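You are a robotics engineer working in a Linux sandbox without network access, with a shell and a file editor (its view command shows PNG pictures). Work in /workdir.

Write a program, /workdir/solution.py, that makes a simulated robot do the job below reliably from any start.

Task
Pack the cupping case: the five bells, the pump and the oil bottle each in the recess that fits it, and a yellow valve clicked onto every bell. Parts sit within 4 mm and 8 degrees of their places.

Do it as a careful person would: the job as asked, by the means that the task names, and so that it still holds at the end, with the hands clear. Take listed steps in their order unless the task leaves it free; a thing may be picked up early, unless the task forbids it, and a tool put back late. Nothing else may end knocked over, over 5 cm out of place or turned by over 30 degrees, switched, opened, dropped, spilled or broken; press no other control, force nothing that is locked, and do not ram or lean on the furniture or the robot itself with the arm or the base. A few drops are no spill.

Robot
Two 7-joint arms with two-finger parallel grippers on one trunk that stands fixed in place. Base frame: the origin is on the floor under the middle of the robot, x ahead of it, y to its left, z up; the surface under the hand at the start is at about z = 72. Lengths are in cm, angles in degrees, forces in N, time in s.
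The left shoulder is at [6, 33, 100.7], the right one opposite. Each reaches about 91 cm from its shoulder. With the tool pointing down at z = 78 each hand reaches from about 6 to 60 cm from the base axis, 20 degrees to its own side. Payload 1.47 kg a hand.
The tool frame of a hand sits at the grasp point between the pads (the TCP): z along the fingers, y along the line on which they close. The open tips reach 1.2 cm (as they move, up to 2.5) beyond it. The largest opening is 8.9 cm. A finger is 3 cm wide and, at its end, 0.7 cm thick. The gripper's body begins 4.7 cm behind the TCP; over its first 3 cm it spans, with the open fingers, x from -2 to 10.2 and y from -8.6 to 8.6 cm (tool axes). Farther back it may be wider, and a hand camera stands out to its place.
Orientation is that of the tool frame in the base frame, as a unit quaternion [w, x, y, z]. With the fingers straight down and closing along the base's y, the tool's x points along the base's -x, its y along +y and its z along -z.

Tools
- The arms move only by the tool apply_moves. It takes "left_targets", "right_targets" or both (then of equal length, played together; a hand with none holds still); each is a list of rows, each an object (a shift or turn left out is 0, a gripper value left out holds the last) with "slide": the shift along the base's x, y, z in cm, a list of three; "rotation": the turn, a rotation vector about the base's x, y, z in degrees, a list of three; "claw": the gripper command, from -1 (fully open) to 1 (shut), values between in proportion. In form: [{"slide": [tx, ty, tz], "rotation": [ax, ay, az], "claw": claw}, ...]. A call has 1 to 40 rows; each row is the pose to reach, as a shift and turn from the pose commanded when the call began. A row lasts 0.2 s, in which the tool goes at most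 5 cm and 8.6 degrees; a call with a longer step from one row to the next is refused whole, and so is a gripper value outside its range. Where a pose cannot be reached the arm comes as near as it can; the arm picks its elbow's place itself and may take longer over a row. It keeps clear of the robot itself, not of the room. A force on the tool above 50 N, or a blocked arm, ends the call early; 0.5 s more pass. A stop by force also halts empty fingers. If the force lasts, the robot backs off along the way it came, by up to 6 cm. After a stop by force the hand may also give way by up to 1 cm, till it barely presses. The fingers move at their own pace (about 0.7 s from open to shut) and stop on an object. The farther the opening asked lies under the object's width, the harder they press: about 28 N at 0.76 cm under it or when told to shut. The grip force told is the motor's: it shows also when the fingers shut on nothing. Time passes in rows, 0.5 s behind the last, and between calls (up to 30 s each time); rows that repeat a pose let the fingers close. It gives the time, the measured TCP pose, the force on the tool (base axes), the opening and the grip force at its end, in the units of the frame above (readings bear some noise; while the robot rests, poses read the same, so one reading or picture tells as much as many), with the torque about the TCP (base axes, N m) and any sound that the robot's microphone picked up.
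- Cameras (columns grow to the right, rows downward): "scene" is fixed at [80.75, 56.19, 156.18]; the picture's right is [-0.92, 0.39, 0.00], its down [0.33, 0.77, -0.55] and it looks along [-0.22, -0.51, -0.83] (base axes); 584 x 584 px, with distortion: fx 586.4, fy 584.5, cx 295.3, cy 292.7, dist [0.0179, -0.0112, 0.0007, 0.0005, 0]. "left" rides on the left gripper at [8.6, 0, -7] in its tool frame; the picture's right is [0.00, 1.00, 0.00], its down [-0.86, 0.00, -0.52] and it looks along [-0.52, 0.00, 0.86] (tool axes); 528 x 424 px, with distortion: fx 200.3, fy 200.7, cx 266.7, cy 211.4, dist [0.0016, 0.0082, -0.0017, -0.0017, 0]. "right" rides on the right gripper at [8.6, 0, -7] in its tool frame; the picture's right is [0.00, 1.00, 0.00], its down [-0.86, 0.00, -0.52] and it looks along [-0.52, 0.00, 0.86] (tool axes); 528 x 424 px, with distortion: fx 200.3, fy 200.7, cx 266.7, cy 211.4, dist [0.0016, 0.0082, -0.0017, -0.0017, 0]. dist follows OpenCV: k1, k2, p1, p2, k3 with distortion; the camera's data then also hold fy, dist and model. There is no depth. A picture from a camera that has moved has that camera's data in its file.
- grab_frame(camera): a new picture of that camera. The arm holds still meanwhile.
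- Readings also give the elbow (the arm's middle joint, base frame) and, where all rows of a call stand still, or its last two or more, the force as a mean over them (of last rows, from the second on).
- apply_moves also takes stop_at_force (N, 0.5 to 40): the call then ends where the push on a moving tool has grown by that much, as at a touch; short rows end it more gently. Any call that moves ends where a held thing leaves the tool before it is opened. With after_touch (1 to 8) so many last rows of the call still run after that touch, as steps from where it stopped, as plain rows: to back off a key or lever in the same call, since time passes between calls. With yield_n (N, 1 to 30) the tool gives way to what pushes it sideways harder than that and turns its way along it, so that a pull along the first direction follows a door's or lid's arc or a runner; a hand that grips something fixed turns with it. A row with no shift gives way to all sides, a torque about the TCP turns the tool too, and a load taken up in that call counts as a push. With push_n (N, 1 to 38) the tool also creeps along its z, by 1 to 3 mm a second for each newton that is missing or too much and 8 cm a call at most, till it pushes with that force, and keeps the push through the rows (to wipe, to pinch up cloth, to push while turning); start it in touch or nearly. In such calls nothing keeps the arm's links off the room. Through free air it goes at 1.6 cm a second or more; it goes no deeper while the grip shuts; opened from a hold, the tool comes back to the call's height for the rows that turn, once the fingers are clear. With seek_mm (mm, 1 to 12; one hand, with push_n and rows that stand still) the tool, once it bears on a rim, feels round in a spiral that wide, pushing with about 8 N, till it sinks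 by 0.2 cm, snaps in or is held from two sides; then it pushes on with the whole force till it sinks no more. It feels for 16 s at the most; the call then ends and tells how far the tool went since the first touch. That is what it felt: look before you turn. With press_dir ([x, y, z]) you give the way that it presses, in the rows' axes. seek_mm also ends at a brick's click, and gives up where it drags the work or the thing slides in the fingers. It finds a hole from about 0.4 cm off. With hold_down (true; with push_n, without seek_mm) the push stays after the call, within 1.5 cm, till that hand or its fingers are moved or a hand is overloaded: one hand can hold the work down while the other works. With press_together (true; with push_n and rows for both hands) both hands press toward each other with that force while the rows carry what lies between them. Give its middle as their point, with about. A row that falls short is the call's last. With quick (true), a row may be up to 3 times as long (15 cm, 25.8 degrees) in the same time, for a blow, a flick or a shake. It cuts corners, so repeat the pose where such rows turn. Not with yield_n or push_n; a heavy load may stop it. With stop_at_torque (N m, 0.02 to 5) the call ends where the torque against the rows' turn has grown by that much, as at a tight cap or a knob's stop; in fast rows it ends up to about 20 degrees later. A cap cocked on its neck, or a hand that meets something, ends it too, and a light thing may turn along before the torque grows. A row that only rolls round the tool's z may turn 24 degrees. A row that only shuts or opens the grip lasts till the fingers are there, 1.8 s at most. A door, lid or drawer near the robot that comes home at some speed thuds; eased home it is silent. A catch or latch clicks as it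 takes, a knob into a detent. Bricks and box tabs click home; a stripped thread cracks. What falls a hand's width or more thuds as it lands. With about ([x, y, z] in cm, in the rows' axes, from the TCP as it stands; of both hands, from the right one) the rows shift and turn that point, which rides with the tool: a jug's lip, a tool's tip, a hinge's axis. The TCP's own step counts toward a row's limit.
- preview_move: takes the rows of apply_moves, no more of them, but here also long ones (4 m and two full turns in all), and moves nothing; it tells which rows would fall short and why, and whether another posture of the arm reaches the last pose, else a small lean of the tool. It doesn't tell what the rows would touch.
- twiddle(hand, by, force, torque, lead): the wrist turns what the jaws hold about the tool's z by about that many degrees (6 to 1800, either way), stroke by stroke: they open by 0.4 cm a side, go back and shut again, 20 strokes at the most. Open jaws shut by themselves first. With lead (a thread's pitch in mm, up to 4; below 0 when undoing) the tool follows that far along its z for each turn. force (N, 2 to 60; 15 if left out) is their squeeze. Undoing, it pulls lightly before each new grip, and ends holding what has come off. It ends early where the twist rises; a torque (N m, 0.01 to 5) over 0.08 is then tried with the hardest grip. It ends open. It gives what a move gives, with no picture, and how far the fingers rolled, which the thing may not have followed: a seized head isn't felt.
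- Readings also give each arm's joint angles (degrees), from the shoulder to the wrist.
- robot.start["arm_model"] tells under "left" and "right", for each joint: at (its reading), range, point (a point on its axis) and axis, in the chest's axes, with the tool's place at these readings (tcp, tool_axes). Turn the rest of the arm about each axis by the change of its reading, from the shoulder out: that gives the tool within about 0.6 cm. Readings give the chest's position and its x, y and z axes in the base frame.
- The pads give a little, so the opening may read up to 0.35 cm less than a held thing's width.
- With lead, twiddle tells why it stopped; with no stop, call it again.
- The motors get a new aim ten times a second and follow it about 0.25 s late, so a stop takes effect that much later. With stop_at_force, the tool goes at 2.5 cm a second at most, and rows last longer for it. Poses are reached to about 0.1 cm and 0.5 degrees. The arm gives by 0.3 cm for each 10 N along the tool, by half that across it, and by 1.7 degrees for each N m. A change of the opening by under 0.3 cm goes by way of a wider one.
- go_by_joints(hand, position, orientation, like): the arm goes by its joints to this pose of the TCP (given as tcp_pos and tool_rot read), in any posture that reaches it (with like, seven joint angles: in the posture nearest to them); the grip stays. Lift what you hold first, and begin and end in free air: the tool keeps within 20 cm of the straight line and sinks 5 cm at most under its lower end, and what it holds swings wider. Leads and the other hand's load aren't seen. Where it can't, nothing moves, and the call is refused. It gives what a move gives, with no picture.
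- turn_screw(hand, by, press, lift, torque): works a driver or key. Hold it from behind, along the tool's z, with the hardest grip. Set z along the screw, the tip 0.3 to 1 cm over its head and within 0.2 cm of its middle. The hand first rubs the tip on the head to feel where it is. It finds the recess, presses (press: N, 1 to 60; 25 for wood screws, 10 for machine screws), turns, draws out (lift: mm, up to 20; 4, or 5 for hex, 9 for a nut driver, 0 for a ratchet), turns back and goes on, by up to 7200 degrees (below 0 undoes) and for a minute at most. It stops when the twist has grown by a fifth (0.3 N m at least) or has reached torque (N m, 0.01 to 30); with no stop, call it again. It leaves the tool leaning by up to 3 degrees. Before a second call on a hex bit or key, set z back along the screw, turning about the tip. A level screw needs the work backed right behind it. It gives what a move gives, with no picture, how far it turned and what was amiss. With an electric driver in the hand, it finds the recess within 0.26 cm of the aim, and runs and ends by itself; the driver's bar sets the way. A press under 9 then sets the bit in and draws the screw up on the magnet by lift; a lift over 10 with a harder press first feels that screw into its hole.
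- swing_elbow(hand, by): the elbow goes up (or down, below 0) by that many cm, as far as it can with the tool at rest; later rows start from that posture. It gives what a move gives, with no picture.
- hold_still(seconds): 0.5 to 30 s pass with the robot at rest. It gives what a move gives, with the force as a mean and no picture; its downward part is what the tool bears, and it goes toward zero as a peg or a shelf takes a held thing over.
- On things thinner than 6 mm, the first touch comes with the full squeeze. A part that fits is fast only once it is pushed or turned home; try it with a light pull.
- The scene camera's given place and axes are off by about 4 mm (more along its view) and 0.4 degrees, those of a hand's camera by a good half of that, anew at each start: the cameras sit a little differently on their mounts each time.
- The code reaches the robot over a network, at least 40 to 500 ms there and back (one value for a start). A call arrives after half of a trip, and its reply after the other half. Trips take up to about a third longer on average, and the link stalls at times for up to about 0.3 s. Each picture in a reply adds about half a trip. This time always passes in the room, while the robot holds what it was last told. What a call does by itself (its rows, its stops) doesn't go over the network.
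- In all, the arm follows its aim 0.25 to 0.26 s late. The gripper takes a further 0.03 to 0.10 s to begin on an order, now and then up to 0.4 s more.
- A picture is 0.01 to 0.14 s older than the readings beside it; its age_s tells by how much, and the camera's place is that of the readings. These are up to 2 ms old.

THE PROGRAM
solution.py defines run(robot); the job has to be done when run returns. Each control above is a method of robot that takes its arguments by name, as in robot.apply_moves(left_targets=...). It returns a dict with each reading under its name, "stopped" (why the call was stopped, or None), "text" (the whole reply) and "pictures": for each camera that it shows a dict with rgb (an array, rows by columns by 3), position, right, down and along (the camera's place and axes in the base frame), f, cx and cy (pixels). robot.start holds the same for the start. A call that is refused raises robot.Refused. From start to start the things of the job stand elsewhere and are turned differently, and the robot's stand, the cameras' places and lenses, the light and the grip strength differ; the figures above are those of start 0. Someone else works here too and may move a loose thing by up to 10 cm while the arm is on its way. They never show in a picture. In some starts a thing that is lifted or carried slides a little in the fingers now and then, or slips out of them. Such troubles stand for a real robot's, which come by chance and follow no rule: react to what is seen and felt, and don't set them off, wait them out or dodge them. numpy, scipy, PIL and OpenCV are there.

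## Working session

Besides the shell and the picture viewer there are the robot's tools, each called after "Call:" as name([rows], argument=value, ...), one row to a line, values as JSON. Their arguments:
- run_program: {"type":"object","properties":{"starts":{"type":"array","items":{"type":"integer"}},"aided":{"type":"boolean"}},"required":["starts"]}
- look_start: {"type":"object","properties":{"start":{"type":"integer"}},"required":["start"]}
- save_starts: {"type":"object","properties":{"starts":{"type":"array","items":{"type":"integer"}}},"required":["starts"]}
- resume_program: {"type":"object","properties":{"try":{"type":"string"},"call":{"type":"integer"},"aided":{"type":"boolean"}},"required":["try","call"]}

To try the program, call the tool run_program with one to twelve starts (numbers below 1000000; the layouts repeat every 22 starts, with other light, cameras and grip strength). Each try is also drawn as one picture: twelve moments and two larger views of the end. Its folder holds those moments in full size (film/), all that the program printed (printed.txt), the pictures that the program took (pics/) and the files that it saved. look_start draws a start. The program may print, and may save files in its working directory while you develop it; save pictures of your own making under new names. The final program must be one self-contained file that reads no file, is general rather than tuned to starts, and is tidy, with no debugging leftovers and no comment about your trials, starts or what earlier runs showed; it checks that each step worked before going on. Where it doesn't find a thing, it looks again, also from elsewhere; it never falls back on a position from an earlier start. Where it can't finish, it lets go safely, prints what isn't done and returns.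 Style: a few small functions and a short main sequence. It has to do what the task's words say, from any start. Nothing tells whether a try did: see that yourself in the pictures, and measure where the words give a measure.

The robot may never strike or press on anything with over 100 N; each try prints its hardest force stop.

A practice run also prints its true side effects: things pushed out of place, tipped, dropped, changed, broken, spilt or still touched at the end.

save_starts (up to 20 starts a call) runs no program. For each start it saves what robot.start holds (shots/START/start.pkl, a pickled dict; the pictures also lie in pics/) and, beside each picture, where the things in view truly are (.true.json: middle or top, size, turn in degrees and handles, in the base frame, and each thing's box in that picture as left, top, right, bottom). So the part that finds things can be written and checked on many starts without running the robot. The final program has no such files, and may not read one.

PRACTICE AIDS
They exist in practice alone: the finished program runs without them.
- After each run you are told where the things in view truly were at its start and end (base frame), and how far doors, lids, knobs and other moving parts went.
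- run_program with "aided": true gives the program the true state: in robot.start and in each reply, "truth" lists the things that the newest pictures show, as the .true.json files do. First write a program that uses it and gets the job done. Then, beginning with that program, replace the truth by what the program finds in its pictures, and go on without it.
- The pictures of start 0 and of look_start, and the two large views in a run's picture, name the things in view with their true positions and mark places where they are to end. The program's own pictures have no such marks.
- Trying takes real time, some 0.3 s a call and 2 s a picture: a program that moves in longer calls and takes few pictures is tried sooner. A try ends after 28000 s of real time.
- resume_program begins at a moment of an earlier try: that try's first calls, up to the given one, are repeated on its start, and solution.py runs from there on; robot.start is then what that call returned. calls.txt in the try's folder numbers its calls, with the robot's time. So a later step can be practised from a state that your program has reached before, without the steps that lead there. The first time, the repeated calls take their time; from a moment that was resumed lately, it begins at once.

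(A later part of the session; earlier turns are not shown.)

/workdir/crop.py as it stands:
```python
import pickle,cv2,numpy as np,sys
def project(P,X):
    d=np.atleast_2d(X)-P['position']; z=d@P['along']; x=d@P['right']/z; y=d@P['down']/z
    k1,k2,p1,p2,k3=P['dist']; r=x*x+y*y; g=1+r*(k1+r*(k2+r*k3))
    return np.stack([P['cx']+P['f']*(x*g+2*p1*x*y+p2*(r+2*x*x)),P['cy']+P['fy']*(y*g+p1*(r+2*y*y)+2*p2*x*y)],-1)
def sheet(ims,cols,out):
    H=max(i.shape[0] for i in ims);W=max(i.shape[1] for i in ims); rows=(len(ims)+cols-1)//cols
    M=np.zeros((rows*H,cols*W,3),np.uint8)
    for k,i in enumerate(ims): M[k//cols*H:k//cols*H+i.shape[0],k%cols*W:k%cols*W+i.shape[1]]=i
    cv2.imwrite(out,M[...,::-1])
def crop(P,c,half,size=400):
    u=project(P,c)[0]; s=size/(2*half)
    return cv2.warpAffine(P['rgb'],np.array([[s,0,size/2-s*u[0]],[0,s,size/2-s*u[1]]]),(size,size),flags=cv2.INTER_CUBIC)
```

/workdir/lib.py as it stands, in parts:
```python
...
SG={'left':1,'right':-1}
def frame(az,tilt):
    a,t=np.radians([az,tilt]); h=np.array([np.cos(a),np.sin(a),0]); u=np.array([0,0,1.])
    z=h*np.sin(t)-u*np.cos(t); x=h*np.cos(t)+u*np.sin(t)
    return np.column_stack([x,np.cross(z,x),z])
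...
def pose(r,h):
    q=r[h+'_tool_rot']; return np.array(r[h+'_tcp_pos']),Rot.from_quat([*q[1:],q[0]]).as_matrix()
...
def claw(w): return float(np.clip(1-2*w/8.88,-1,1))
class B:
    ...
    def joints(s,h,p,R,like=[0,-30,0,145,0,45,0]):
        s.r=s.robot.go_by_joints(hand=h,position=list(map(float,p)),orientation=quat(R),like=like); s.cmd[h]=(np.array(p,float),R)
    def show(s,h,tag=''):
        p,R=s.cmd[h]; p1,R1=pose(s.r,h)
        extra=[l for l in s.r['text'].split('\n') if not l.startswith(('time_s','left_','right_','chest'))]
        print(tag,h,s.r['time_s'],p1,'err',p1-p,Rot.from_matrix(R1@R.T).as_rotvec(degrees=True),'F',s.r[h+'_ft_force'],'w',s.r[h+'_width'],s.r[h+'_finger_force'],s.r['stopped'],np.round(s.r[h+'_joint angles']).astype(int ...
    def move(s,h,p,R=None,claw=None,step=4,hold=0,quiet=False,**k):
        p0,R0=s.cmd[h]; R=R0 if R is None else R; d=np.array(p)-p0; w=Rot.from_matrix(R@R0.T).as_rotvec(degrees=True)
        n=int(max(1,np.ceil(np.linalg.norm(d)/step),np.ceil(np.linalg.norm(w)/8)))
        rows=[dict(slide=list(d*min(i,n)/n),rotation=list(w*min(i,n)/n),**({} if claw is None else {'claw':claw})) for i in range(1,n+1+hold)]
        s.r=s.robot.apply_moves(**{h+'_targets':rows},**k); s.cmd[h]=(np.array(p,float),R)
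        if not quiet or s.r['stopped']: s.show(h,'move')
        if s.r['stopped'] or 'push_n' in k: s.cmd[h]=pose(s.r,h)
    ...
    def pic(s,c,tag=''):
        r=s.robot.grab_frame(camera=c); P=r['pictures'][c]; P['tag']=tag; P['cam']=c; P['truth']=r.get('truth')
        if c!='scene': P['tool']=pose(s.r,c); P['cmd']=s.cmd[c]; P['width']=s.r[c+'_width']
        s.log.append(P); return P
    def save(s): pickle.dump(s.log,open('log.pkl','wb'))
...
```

View /workdir/v/m1.png

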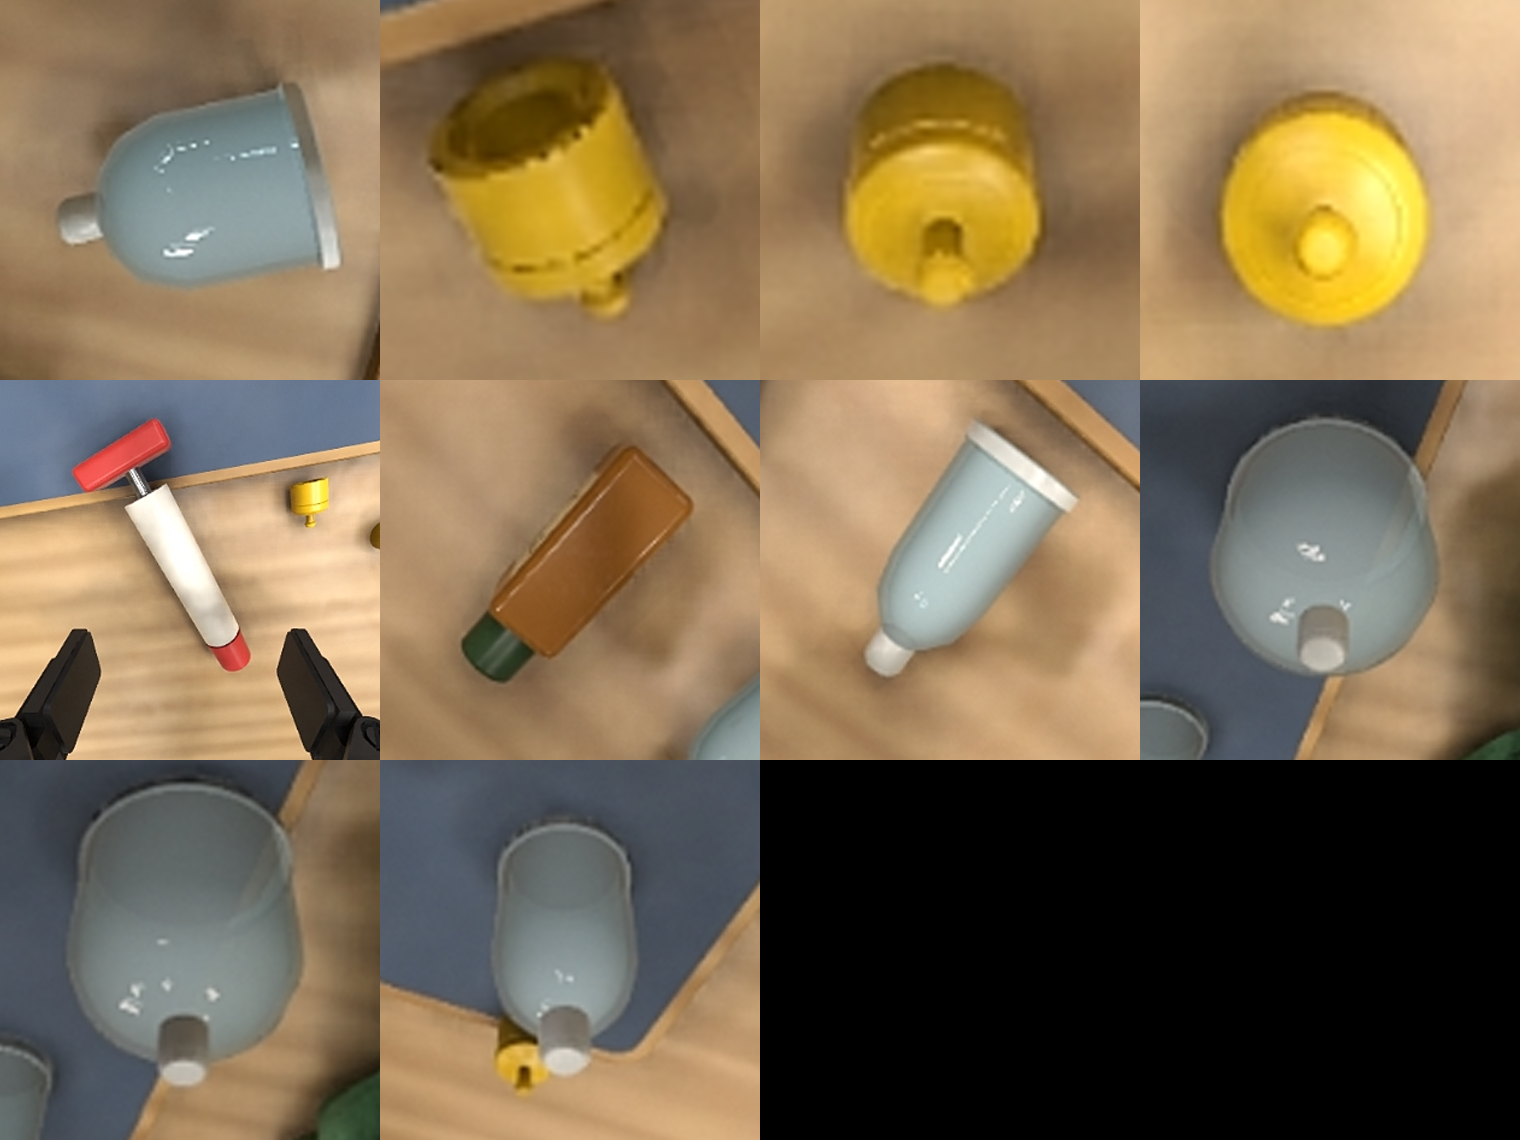

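```bash
cd /workdir && python - <<'E'
import pickle,numpy as np
np.set_printoptions(precision=2,suppress=True,linewidth=160)
for s in (0,7):
    S=pickle.load(open(f'shots/{s}/start.pkl','rb'))
    if s==0: print(S['arm_model']['left'])
    print(S['chest position'],S['chest axes'])
for s in range(0,40,3):
    S=pickle.load(open(f'shots/{s}/start.pkl','rb'))
    P=S['pictures']['left']; p=np.array(S['left_tcp_pos'])
    print(s,np.array(P['position'])-p,np.array(P['along']),round(P['f'],1),P['rgb'].shape,S['chest position'],np.array(S['pictures']['scene']['position']),round(S['pictures']['scene']['f']))
E
cat > solution.py <<'E'
import sys; sys.path.insert(0,'/workdir')
from lib import *
def run(robot):
    b=B(robot)
    for h in SG:
        p,R=b.cmd[h]
        if p[2]<98: b.move(h,[p[0],p[1],98],quiet=True)
        b.joints(h,[40,SG[h]*40,100],frame(0,10),like=[0,-30,0,145,0,45,0])
    # cabinet views
    for p,az in (([55,25,92],-10),([60,-5,92],0),([60,35,88],-30),([62,5,84],0)):
        b.move('left',p,frame(az,75 if p[2]<90 else 90),quiet=True,hold=1); b.pic('left','cab')
    b.move('left',[60,5,95],quiet=True)
    # gripper views: left hand hangs, right camera looks at it
    b.move('left',[48,12,100],frame(90,0),quiet=True)
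    b.move('right',[48,-14,92],frame(90,100),quiet=True,hold=1); b.show('right')
    for w in (8.88,6.5,3.5,0.5):
        b.move('left',b.cmd['left'][0],claw=claw(w),quiet=True); b.move('left',b.cmd['left'][0],quiet=True); P=b.pic('right','grip'); P['other']=pose(b.r,'left'); P['ow']=b.r['left_width']
    b.move('left',b.cmd['left'][0],claw=claw(3.5),quiet=True)
    for az in (45,0,-90):
        b.move('left',[48,12,100],frame(az,0),quiet=True,hold=1); P=b.pic('right','grip'); P['other']=pose(b.r,'left'); P['ow']=b.r['left_width']
    b.move('right',[40,-40,100],frame(0,10),quiet=True)
    b.move('left',[48,12,90],frame(0,10),quiet=True)
    def prev(p,R):
        p0,R0=b.cmd['left']
        r=robot.preview_move(left_targets=[dict(slide=list(np.array(p)-p0),rotation=list(Rot.from_matrix(R@R0.T).as_rotvec(degrees=True)))])
        return r
    r=prev([60,10,78],frame(0,-35)); print(r)
    r=prev([42,0,78],frame(-40,-35)); print(r)
    b.save()
E
```

```text
{'at': [39.83, -13.67, -13.81, 119.14, -3.37, 74.17, -152.67], 'range': [[-175.0, 175.0], [-116.0, 118.0], [-175.0, 175.0], [-3.0, 181.0], [-175.0, 175.0], [-95.0, 178.0], [-175.0, 175.0]], 'point': [[6.0, 33.0, 0.0], [6.0, 33.0, 0.0], [0.68, 37.43, 28.47], [5.29, 35.22, 29.67], [36.65, 19.54, 27.78], [36.65, 19.54, 27.78], [43.41, 16.06, 18.08]], 'axis': [[0.0, 0.0, -1.0], [0.6405, 0.768, 0.0], [0.1815, -0.1514, -0.9717], [0.4438, 0.8944, -0.0564], [-0.8549, 0.4414, 0.2728], [0.4588, 0.8886, 0.0001], [0.0, 0.0, 1.0]], 'slides': [False, False, False, False, False, False, False], 'tcp': [43.41, 16.06, 3.1], 'tool_axes': [[-1.0, -0.0004, 0.0], [-0.0004, 1.0, 0.0], [0.0, 0.0, -1.0]]}
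[0.01, -0.0, 100.68] [[1.0, 0.0004, 0.0], [-0.0004, 1.0, 0.0], [0.0, 0.0, 1.0]]
[0.01, 0.01, 100.7] [[1.0, 0.0004, 0.0], [-0.0004, 1.0, 0.0], [0.0, 0.0, 1.0]]
0 [-8.54  0.01  7.01] [ 0.52  0.   -0.86] 200.3 (424, 528, 3) [0.01, -0.0, 100.68] [ 80.75  56.19 156.18] 586
3 [-8.59  0.02  6.98] [ 0.52 -0.   -0.86] 200.3 (424, 528, 3) [0.02, 0.01, 100.71] [ -0.65 -77.55 141.31] 689
6 [-8.59  0.    7.02] [ 0.52  0.   -0.86] 200.3 (424, 528, 3) [-0.0, 0.0, 100.71] [ 60.    58.11 151.37] 620
9 [-8.55 -0.01  7.01] [ 0.52 -0.   -0.86] 200.3 (424, 528, 3) [-0.0, -0.01, 100.69] [ 53.48 -74.18 136.56] 535
12 [-8.55  0.    6.99] [ 0.52 -0.   -0.86] 200.3 (424, 528, 3) [-0.01, 0.0, 100.71] [ 73.79 -54.76 145.2 ] 682
15 [-8.55 -0.02  7.01] [ 0.52  0.   -0.86] 200.3 (424, 528, 3) [-0.0, 0.01, 100.71] [ 68.06 -46.65 162.24] 609
18 [-8.54 -0.02  7.  ] [ 0.52  0.   -0.86] 200.3 (424, 528, 3) [0.0, -0.01, 100.7] [ 77.34 -70.79 140.06] 613
21 [-8.54  0.    7.  ] [ 0.52 -0.   -0.86] 200.3 (424, 528, 3) [0.0, 0.01, 100.7] [ 84.3   60.68 151.71] 555
24 [-8.57 -0.01  7.02] [ 0.52  0.   -0.86] 200.3 (424, 528, 3) [-0.01, -0.02, 100.71] [  6.42  64.73 141.07] 695
27 [-8.54 -0.01  7.  ] [ 0.52  0.   -0.86] 200.3 (424, 528, 3) [-0.0, -0.03, 100.68] [ 64.96  70.19 148.22] 595
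30 [-8.58  0.    7.01] [ 0.52  0.   -0.86] 200.3 (424, 528, 3) [-0.0, 0.01, 100.69] [ 77.85  93.03 178.08] 780
33 [-8.55 -0.03  6.99] [ 0.52 -0.   -0.86] 200.3 (424, 528, 3) [-0.0, -0.0, 100.7] [ 56.87 -55.92 157.13] 541
36 [-8.58 -0.01  7.02] [ 0.52  0.   -0.86] 200.3 (424, 528, 3) [-0.01, -0.0, 100.69] [ 76.03 -94.45 162.03] 780
39 [-8.55 -0.02  7.02] [ 0.52  0.   -0.86] 200.3 (424, 528, 3) [0.0, -0.0, 100.7] [ 52.91  76.62 138.41] 556
```

Call:
run_program(starts=[1], aided=true)

```text
start 1: the program ran to its end; ended at 57 s after 36 calls; force stops 0; side effects: none; picture: runs/008_start1/film.png
truly, at the start (base frame, cm): largest cupping bell middle [64.2, -15.5, 76.1], turned -9.0 degrees; large cupping bell middle [83.2, 34.0, 75.6], turned -89.0 degrees; medium cupping bell middle [73.9, 46.6, 74.2], turned 22.0 degrees; small cupping bell middle [53.5, -12.1, 76.1], turned -13.0 degrees; smallest cupping bell middle [42.1, -5.1, 73.4], turned -88.0 degrees; cupping pump middle [41.7, 27.2, 73.7], turned 18.0 degrees; mugwort oil bottle middle [41.8, 2.2, 73.3], turned -44.0 degrees; cupping valve middle [41.7, 14.6, 73.2], turned -17.0 degrees; cupping valve middle [50.2, 6.3, 74.1], turned 85.0 degrees; cupping valve middle [47.2, -13.6, 74.1], turned -64.0 degrees; cupping valve middle [44.5, 19.8, 72.9], turned -87.0 degrees; cupping valve middle [61.6, -6.7, 74.1], turned 117.0 degrees; green t-shirt middle [58.9, -31.0, 74.6]; cupping work board middle [63.5, 11.0, 72.4], turned -90.0 degrees; cupping case middle [67.5, 11.0, 74.2], turned -90.0 degrees; folded child's t-shirt middle [84.0, -33.9, 75.1], turned -89.0 degrees
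truly, at the end (base frame, cm): largest cupping bell middle [64.2, -15.5, 76.1], turned -9.0 degrees; large cupping bell middle [83.2, 34.0, 75.6], turned -89.0 degrees; medium cupping bell middle [73.9, 46.6, 74.2], turned 22.0 degrees; small cupping bell middle [53.5, -12.1, 76.1], turned -13.0 degrees; smallest cupping bell middle [42.1, -5.1, 73.4], turned -88.0 degrees; cupping pump middle [41.7, 27.2, 73.7], turned 18.0 degrees; mugwort oil bottle middle [41.8, 2.2, 73.3], turned -44.0 degrees; cupping valve middle [41.7, 14.6, 73.2], turned -17.0 degrees; cupping valve middle [50.2, 6.3, 74.1], turned 85.0 degrees; cupping valve middle [47.2, -13.6, 74.1], turned -64.0 degrees; cupping valve middle [44.5, 19.8, 72.9], turned -87.0 degrees; cupping valve middle [61.6, -6.7, 74.1], turned 117.0 degrees; cupping work board middle [63.5, 11.0, 72.4], turned -90.0 degrees; cupping case middle [67.5, 11.0, 74.2], turned -90.0 degrees; green t-shirt middle [58.9, -31.0, 74.6]
truly, parts that move: odds and ends drawer slides from 0 (shut) to 90 (open) mm: 0 at the start, 0 to 0 on the way, 0 at the end; rubber bands drawer slides from 0 (shut) to 90 (open) mm: 0 at the start, 0 to 0 on the way, 0 at the end
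pped': None, 'text': 'left hand would fall short: row 1 (row 1: joint 6 at its end (1 is at the shoulder); short by 5.0 cm and 17.0 degrees; another posture of the arm reaches the last pose)', 'left hand would fall short': 'row 1 (row 1: joint 6 at its end (1 is at the shoulder); short by 5.0 cm and 17.0 degrees; another posture of the arm reaches the last pose)', 'truth': [{'name': 'largest cupping bell', 'centre': [64.2, -15.5, 76.1], 'size': [5.8, 5.8, 6.4], 'yaw': -9.0, 'tilt': 0, 'foot_top_z': [72.9, 79.3]}, {'name': 'large cupping bell', 'centre': [83.2, 34.0, 75.6], 'size': [5.1, 5.1, 6.4], 'yaw': -89.0, 'tilt': 11, 'foot_top_z': [72.0, 79.3]}, {'name': 'medium cupping bell', 'centre': [73.9, 46.6, 74.2], 'size': [4.4, 4.4, 6.4], 'yaw': 22.0, 'tilt': 91, 'foot_top_z': [71.3, 77.0]}, {'name': 'small cupping bell', 'centre': [53.5, -12.1, 76.1], 'size': [3.7, 3.7, 6.4], 'yaw': -13.0, 'tilt': 0, 'foot_top_z': [72.9, 79.3]}, {'name': 'smallest cupping bell', 'centre': [42.1, -5.1, 73.4], 'size': [3.0, 3.0, 6.4], 'yaw': -88.0, 'tilt': 91, 'foot_top_z': [71.2, 75.6]}, {'name': 'cupping pump', 'centre': [41.7, 27.2, 73.7], 'size': [15.0, 4.6, 2.5], 'yaw': 18.0, 'tilt': 5, 'foot_top_z': [71.8, 75.7]}, {'name': 'mugwort oil bottle', 'centre': [41.8, 2.2, 73.3], 'size': [2.7, 2.1, 6.5], 'yaw': -44.0, 'tilt': 90, 'foot_top_z': [72.0, 74.7]}, {'name': 'cupping valve', 'centre': [41.7, 14.6, 73.2], 'size': [1.9, 1.9, 2.5], 'yaw': -17.0, 'tilt': 0, 'foot_top_z': [72.0, 74.5]}, {'name': 'cupping valve', 'centre': [50.2, 6.3, 74.1], 'size': [1.9, 1.9, 2.5], 'yaw': 85.0, 'tilt': 0, 'foot_top_z': [72.9, 75.4]}, {'name': 'cupping valve', 'centre': [47.2, -13.6, 74.1], 'size': [1.9, 1.9, 2.5], 'yaw': -64.0, 'tilt': 0, 'foot_top_z': [72.9, 75.4]}, {'name': 'cupping valve', 'centre': [44.5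, 19.8, 72.9], 'size': [1.9, 1.9, 2.5], 'yaw': -87.0, 'tilt': 90, 'foot_top_z': [71.6, 74.2]}, {'name': 'cupping valve', 'centre': [61.6, -6.7, 74.1], 'size': [1.9, 1.9, 2.5], 'yaw': 117.0, 'tilt': 0, 'foot_top_z': [72.9, 75.4]}, {'name': 'cupping work board', 'centre': [63.5, 11.0, 72.4], 'size': [58.0, 34.0, 0.9], 'yaw': -90.0, 'tilt': 0, 'foot_top_z': [72.0, 72.9]}, {'name': 'cupping case', 'centre': [67.5, 11.0, 74.2], 'size': [28.8, 21.8, 2.6], 'yaw': -90.0, 'tilt': 0, 'foot_top_z': [72.9, 75.5]}, {'name': 'green t-shirt', 'centre': [58.9, -31.0, 74.6], 'corners': [[48.4, -39.6, 72.2], [63.7, -40.8, 72.5], [68.9, -24.9, 76.4], [49.0, -23.7, 73.2]], 'top_z': 79.5}], 'pictures': {}}
```

```bash
cd /workdir && cut -c1-260 runs/008_start1/printed.txt | head; python - <<'E'
from crop import *
L=pickle.load(open('runs/008_start1/log.pkl','rb'))
sheet([P['rgb'] for P in L],3,'v/m1.png')
E
```

```text
 right 30.0 [ 47.99 -14.    92.11] err [-0.01  0.    0.11] [ 0.1   0.12 -0.1 ] F [-0.5, 0.6, 0.6] w 8.88 0.1 None [ 101  -83 -106  133   28   44 -126] ["right joints allow a turn about the tool's z of: [330.0, -80.0]"]
{'stopped': None, 'text': 'left hand would fall short: row 1 (row 1: joint 6 at its end (1 is at the shoulder); short by 8.7 cm and 23.0 degrees; no clear posture reaches the last pose from here; it does with the tool turned by [-3.0, -15.0, 2.0] degrees about
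{'stopped': None, 'text': 'left hand would fall short: row 1 (row 1: joint 6 at its end (1 is at the shoulder); short by 5.0 cm and 17.0 degrees; another posture of the arm reaches the last pose)', 'left hand would fall short': 'row 1 (row 1: joint 6 at its en
```

View /workdir/v/m1.png

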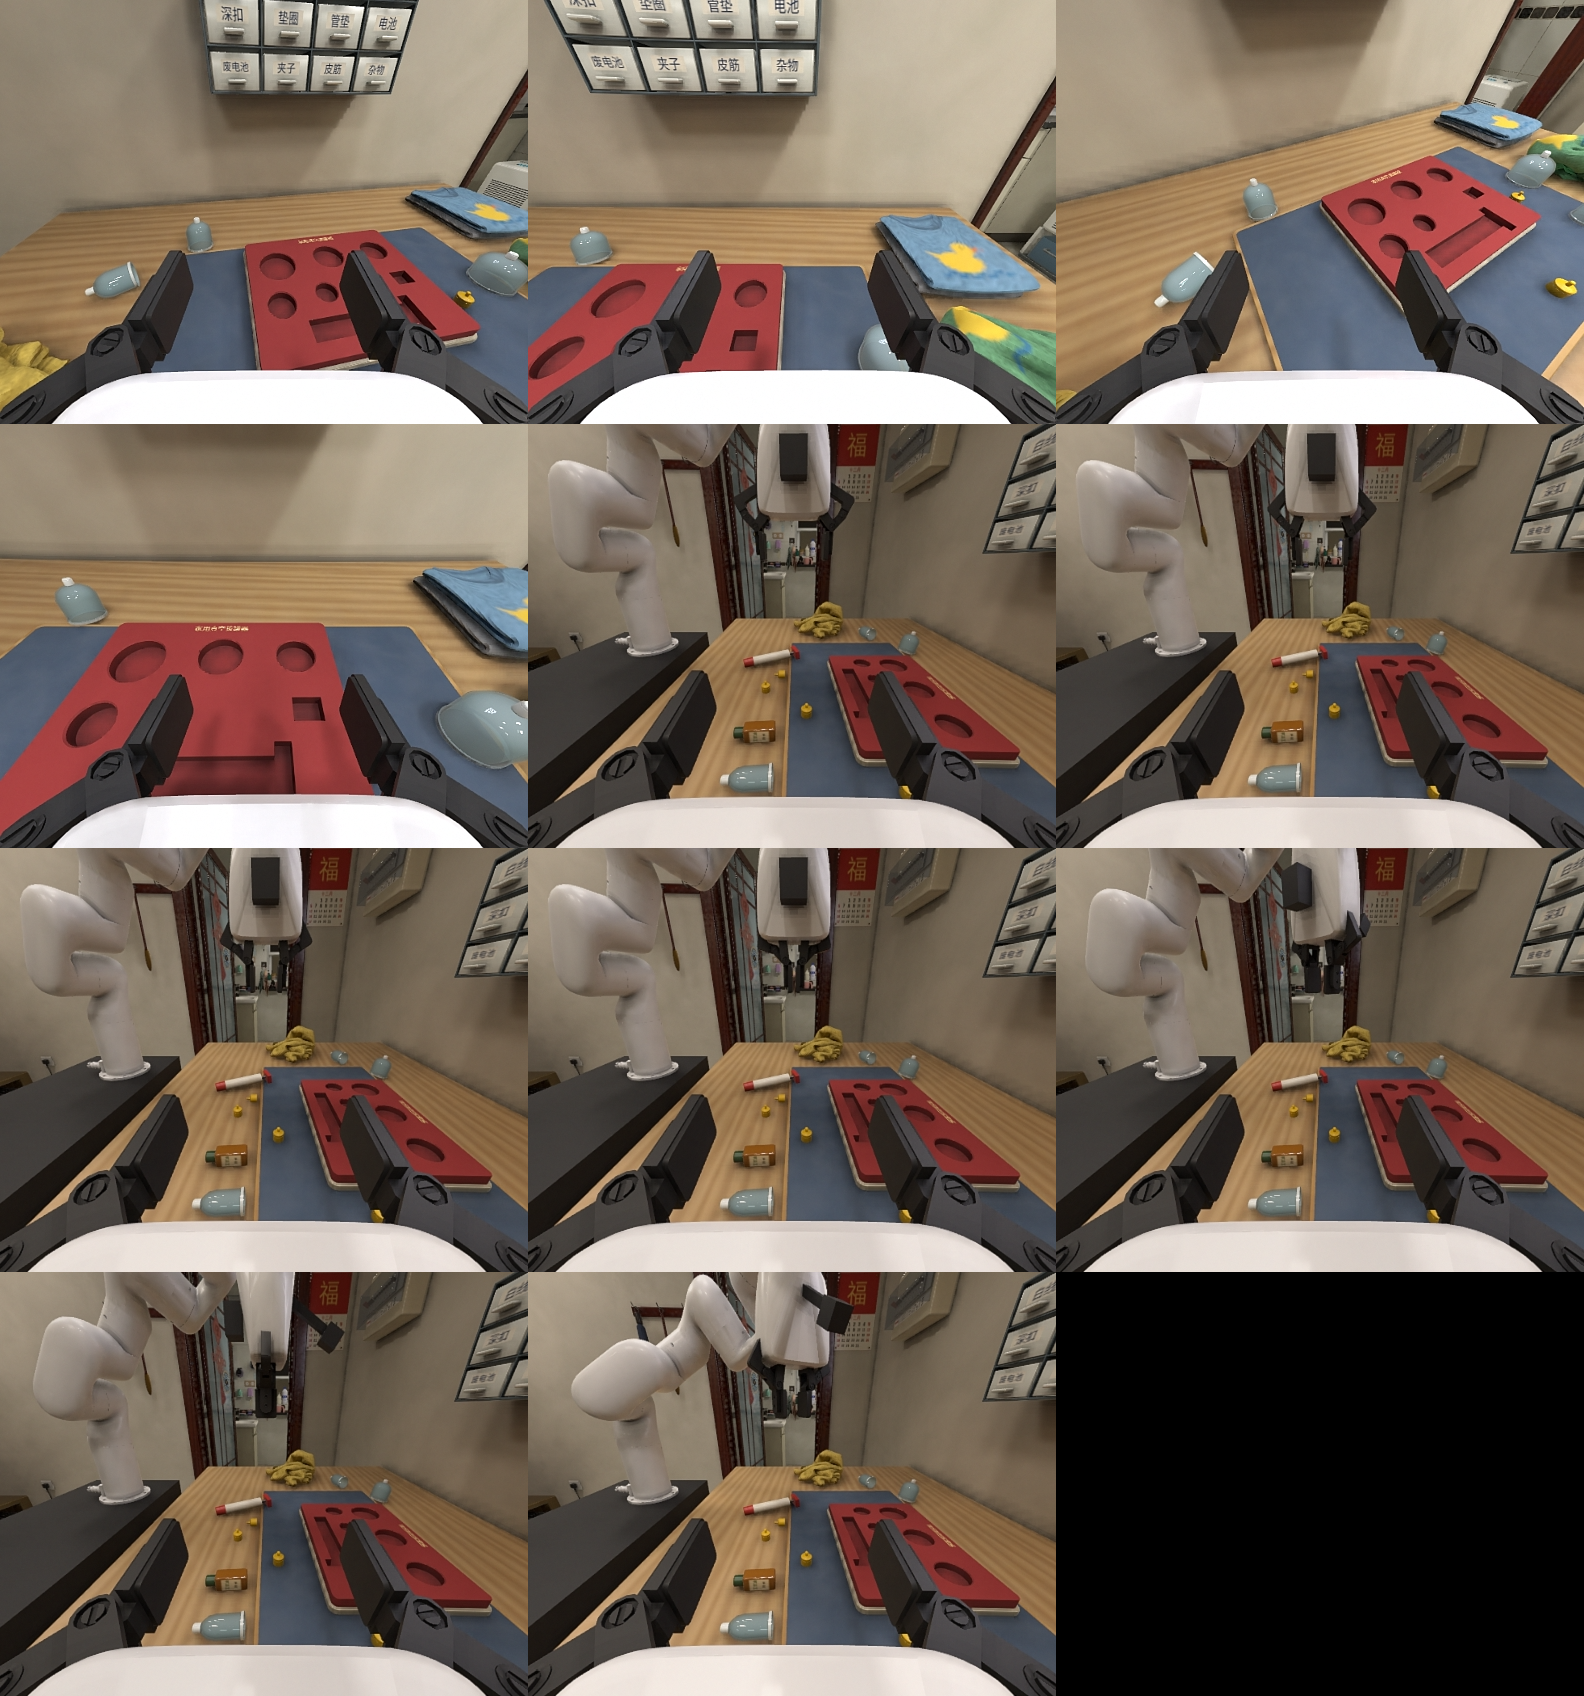

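```bash
cd /workdir && python - <<'E'
from crop import *
from scipy.ndimage import map_coordinates
L=pickle.load(open('runs/008_start1/log.pkl','rb'))
ims=[]
def ortho(P,ax,off,lo=-12,hi=12):
    p,R=P['other']; s=20
    a,z=np.meshgrid(np.arange(lo,hi,1/s),np.arange(-24,4,1/s))
    X=p+a[...,None]*R[:,ax]+z[...,None]*R[:,2]+off*R[:,1-ax]
    u=project(P,X.reshape(-1,3)).reshape(*a.shape,2).astype(np.float32)
    im=cv2.remap(P['rgb'],u[...,0],u[...,1],cv2.INTER_CUBIC); im=(255*(im/255.)**.55).astype(np.uint8)
    for k in range(lo,hi,2): im[::3,(k-lo)*s]=(0,255,0); cv2.putText(im,str(k),((k-lo)*s,12),0,.4,(255,255,0))
    for k in range(-24,4,2): im[(k+24)*s,::3]=(0,255,0); cv2.putText(im,str(k),(0,(k+24)*s),0,.4,(255,255,0))
    return im
for P in L[4:8]: ims.append(ortho(P,1,-1)); print(P['ow'])
ims.append(ortho(L[9],0,0,-10,14)); ims.append(ortho(L[10],1,0))
sheet(ims,3,'v/m1.png')
def ray(P,u):
    x=cv2.undistortPoints(np.array([[u]],float),np.array([[P['f'],0,P['cx']],[0,P['fy'],P['cy']],[0,0,1]]),np.array(P['dist']))[0,0]
    d=x[0]*np.array(P['right'])+x[1]*np.array(P['down'])+P['along']; return np.array(P['position']),d/np.linalg.norm(d)
def tri(*obs):
    A=sum(np.eye(3)-np.outer(d,d) for o,d in obs); b=sum((np.eye(3)-np.outer(d,d))@o for o,d in obs); return np.linalg.solve(A,b)
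print(tri(ray(L[0],(212,94)),ray(L[1],(589-528,94))),tri(ray(L[0],(391,93)),ray(L[1],(816-528,95))))
print(tri(ray(L[0],(380,81)),ray(L[1],(788-528,80))))
E
```

```text
8.88
6.48
3.48
0.41
[91.43716554 28.55801802 99.61546604] [92.18394467 -8.42132346 99.78310985]
[ 90.35431967  -3.81497904 101.8095582 ]
```

View /workdir/v/m1.png

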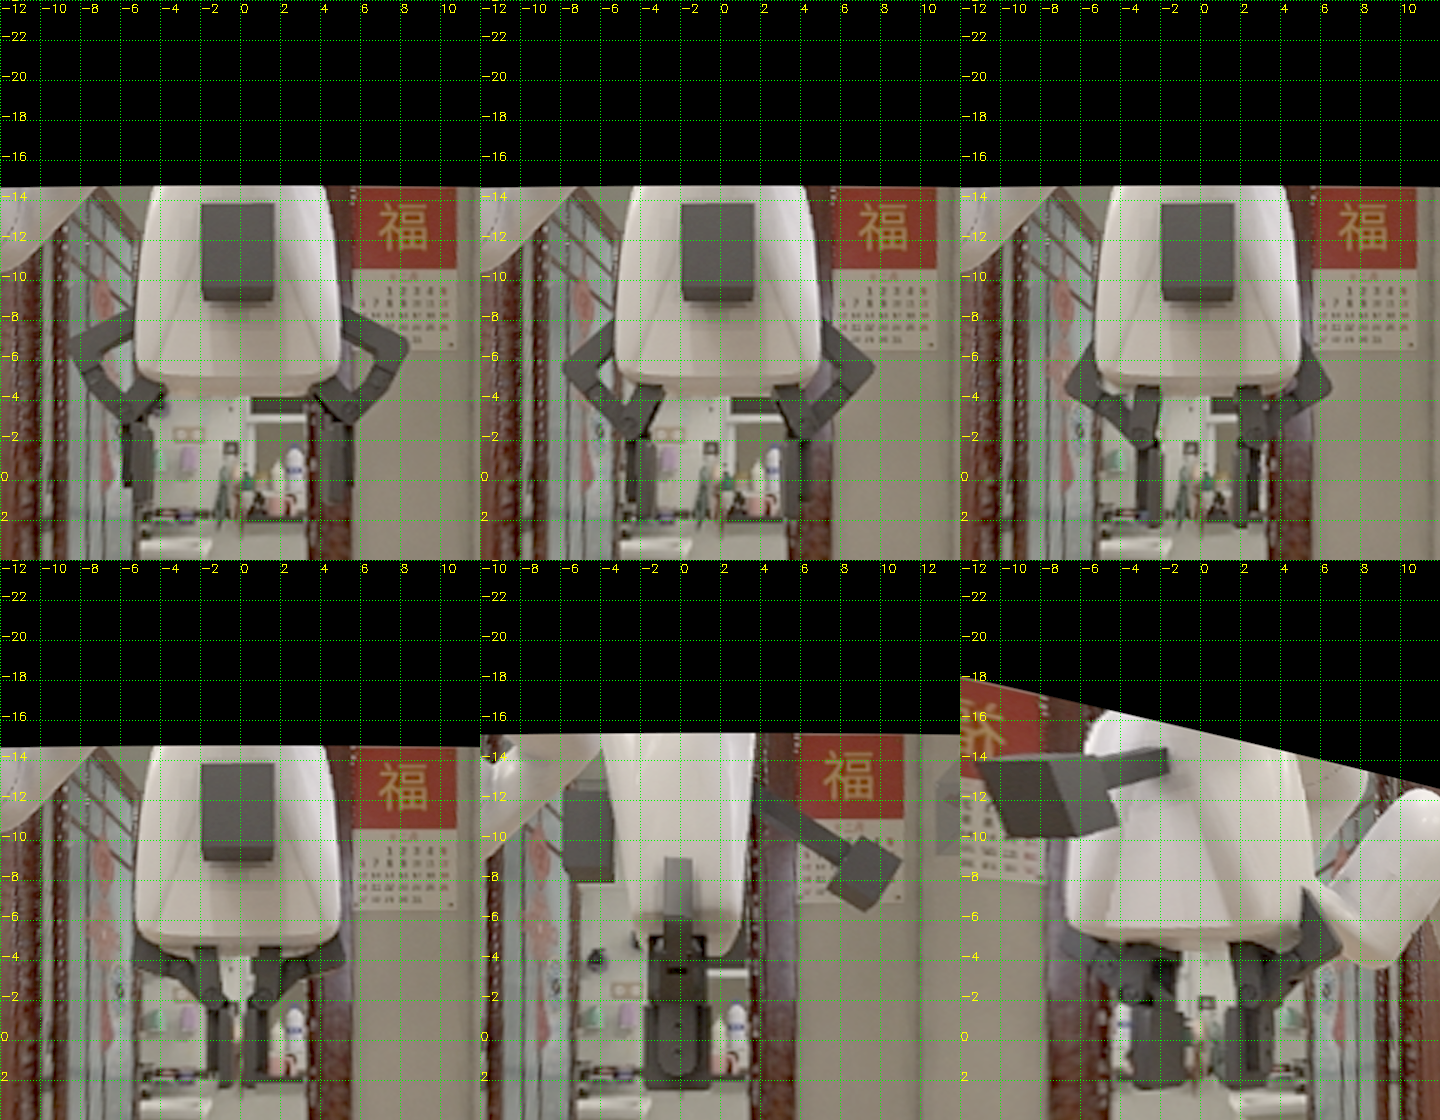

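```bash
mkdir -p /workdir/dev && cd /workdir && cat > dev/see.py <<'E'
import cv2
import numpy as np
from scipy import ndimage
from scipy.optimize import least_squares
from scipy.spatial.transform import Rotation

UP = np.array([0.0, 0.0, 1.0])
UNSEEN, WOOD, BLUE, RED, GLASS, WHITE, YELLOW, AMBER, CAP, OTHER = (1 << k for k in range(10))
GROUND = WOOD | BLUE | RED
PALM_ROW = 366


def turn(axis, degrees):
    return Rotation.from_rotvec(np.multiply.outer(degrees, axis), degrees=True).as_matrix()


def colour_gains(pictures):
    pixels = np.concatenate([p["rgb"][:240:3, ::3].reshape(-1, 3) for p in pictures]) + 1.0
    red, blue = np.log(pixels[:, ::2] / pixels[:, 1:2]).T
    wood = np.median(pixels[(red > 0) & (red < 0.45) & (blue < -0.12) & (blue > -0.7)], 0)
    board = np.median(pixels[(blue - red > 0.1) & (blue > 0)], 0)
    return np.sqrt([190, 155, 110] / wood * [96, 110, 130] / board)


def label_colours(rgb):
    log = np.log(cv2.GaussianBlur(rgb, (0, 0), 0.7).clip(0) + 4)
    red, blue, light = log[..., 0] - log[..., 1], log[..., 2] - log[..., 1], log.max(2)
    rules = [
        (CAP, (red < -0.15) & (blue < -0.1) & (light < 4.5)),
        (RED, (red > 0.42) & (blue > -0.3)),
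        (AMBER, (red > 0.38) & (blue < -0.5)),
        (YELLOW, (red > 0.1) & (blue < -0.85)),
        (BLUE, (red < -0.03) & (blue > 0.095)),
        (UNSEEN, (light < 4.3) & (abs(red) < 0.12) & (abs(blue) < 0.12)),
        (GLASS, (red < -0.03) & (red > -0.25) & (blue > -0.12)),
        (WHITE, (abs(red) < 0.1) & (abs(blue) < 0.14)),
        (WOOD, (red > 0.08) & (abs(blue + 1.6 * red) < 0.22)),
    ]
    return np.select([rule for _, rule in rules], [name for name, _ in rules], OTHER).astype(np.uint16)


class View:
    """An undistorted, colour-labelled picture with its camera."""

    def __init__(self, camera, picture, gains):
        self.camera = camera
        self.lens = np.array([[picture["f"], 0, picture["cx"]], [0, picture.get("fy", picture["f"]), picture["cy"]], [0, 0, 1]])
        size = picture["rgb"].shape[1::-1]
        maps = cv2.initUndistortRectifyMap(self.lens, np.array(picture.get("dist", [0.0] * 5)), None, self.lens, size, cv2.CV_32FC1)
        self.rgb = cv2.remap((picture["rgb"] * gains).astype(np.float32), *maps, cv2.INTER_CUBIC)
        self.labels = label_colours(self.rgb)
        self.labels[[0, -1]] = self.labels[:, [0, -1]] = UNSEEN
        if camera != "scene":
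            self.labels[PALM_ROW:] = UNSEEN
        self.nominal = np.array(picture["position"], float), np.array([picture[k] for k in ("right", "down", "along")]).T
        self.mount(np.zeros(6))

    def mount(self, error):
        place, axes = self.nominal
        self.place, self.axes = place + axes @ error[:3], axes @ turn(error[3:], 1)

    def project(self, points):
        rays = (points - self.place) @ (self.axes @ self.lens.T)
        return rays[..., :2] / np.maximum(rays[..., 2:], 0.01)

    def label_at(self, pixels):
        rows, columns = self.labels.shape
        return self.labels[(pixels[..., 1] + 0.5).clip(0, rows - 1).astype(int), (pixels[..., 0] + 0.5).clip(0, columns - 1).astype(int)]
E
cat > dev/util.py <<'E'
import sys,pickle,glob,time; sys.path[:0]=['/workdir/dev','/workdir']
import numpy as np,cv2
from crop import sheet
np.set_printoptions(precision=2,suppress=True,linewidth=170)
PAL={1:(0,0,0),2:(190,150,100),4:(40,60,160),8:(200,0,0),16:(0,220,220),32:(255,255,255),64:(255,255,0),128:(255,120,0),256:(0,160,0),512:(255,0,255)}
LUT=np.zeros((1025,3),np.uint8)
for k,v in PAL.items(): LUT[k]=v
def load(s): return pickle.load(open(f'/workdir/runs/007_start{s}/log.pkl','rb'))
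E
cat > dev/t1.py <<'E'
from util import *
from see import *
ims=[]
for s,ks in ((0,(1,2)),(6,(0,2)),(18,(1,5)),(31,(0,3)),(37,(1,4))):
    L=load(s)
    for cam,k in zip(('left','right'),ks):
        S=[P for P in L if P['cam']==cam and P['tag']=='survey']
        g=colour_gains(S); v=View(cam,S[k],g)
        ims+= [v.rgb.clip(0,255).astype(np.uint8)[:372],LUT[v.labels][:372]]
sheet(ims,4,'/workdir/v/m1.png')
E
python dev/t1.py
```

```text
(no output)
```

View /workdir/v/m1.png

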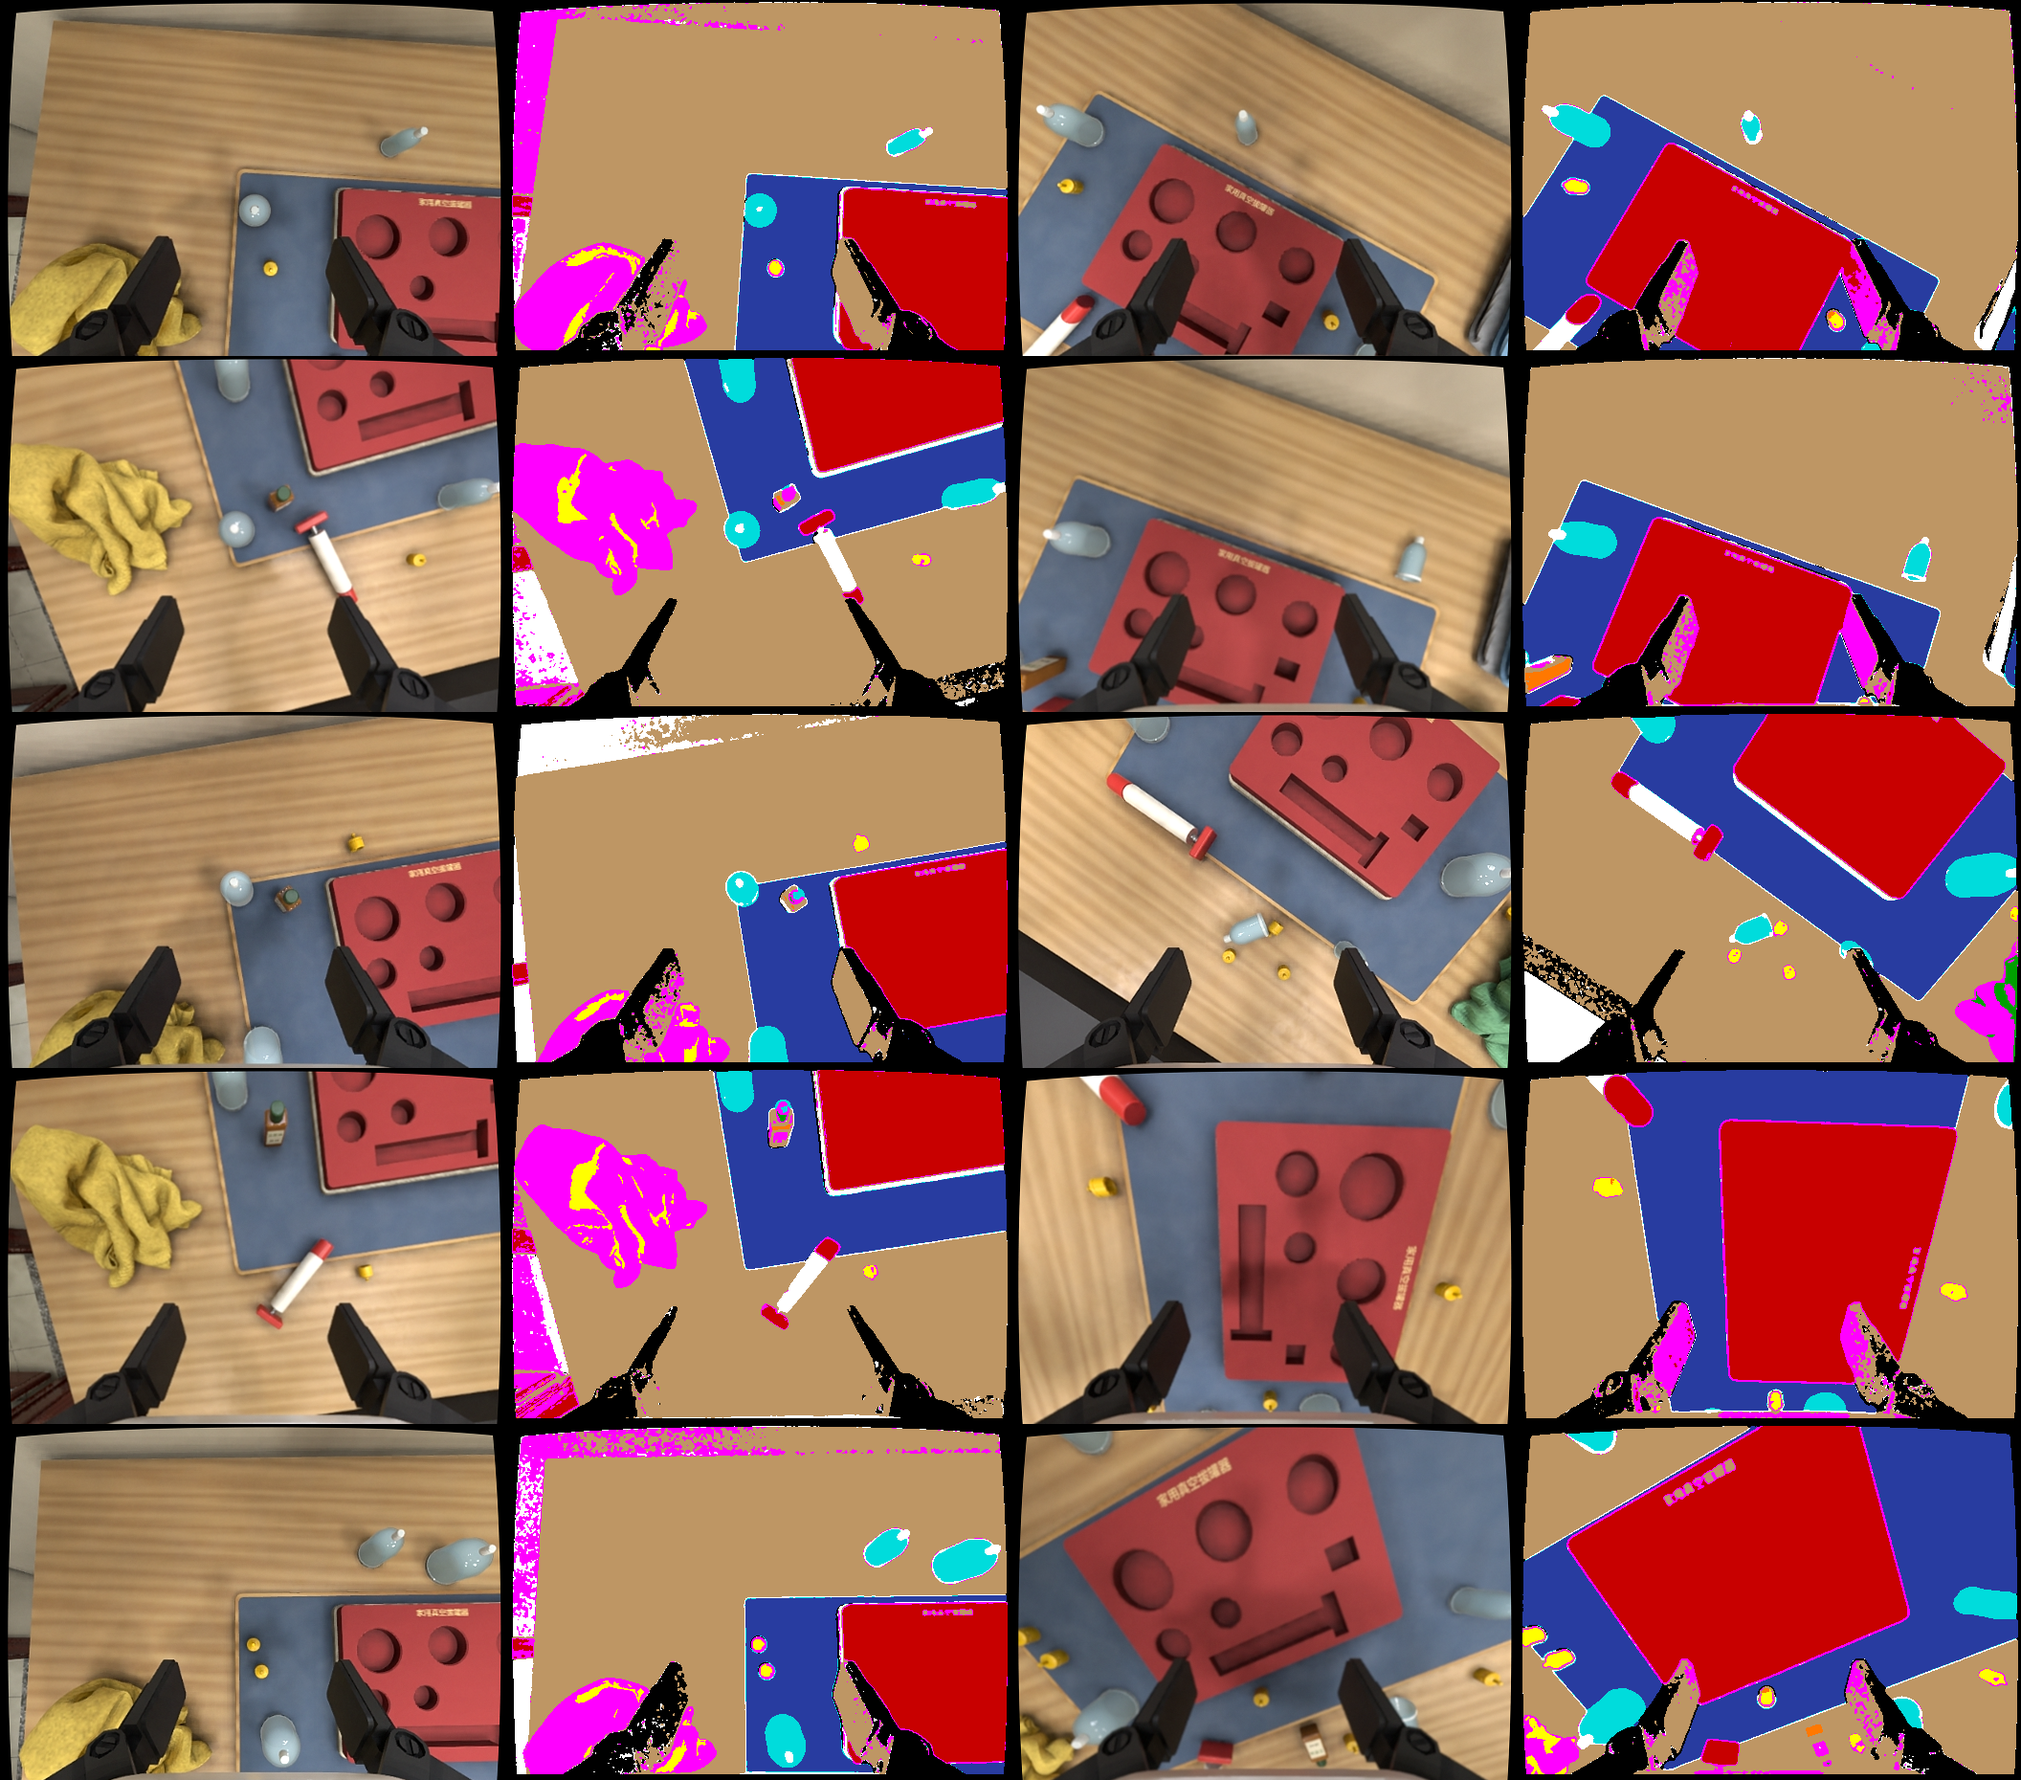

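```bash
cd /workdir && cat > dev/t2.py <<'E'
from util import *
from see import *
ims=[]
for s in (0,3,4,6,9,11,17,18,27,31,36,37):
    L=load(s); T=[t for P in L for t in P['truth'] if 'bottle' in t['name']][0]; c=np.array(T['centre'])
    g={cam:colour_gains([P for P in L if P['cam']==cam and P['tag']=='survey']) for cam in('left','right')}
    V=[View(P['cam'],P,g[P['cam']]) for P in L if P['cam']!='scene']
    V=[v for v in V if (abs(v.project(c)-[264,170])<[220,130]).all()]
    V.sort(key=lambda v:np.linalg.norm(v.place-c))
    for v in (V[0],V[len(V)//2]):
        u=v.project(c); k=190/(9*200/((c-v.place)@v.axes[:,2])); M=np.array([[k,0,95-k*u[0]],[0,k,95-k*u[1]]])
        ims+=[cv2.warpAffine(v.rgb,M,(190,190),flags=cv2.INTER_CUBIC).clip(0,255).astype(np.uint8),cv2.warpAffine(LUT[v.labels],M,(190,190),flags=0)]
sheet(ims,8,'/workdir/v/m1.png')
E
python dev/t2.py
```

```text
(no output)
```

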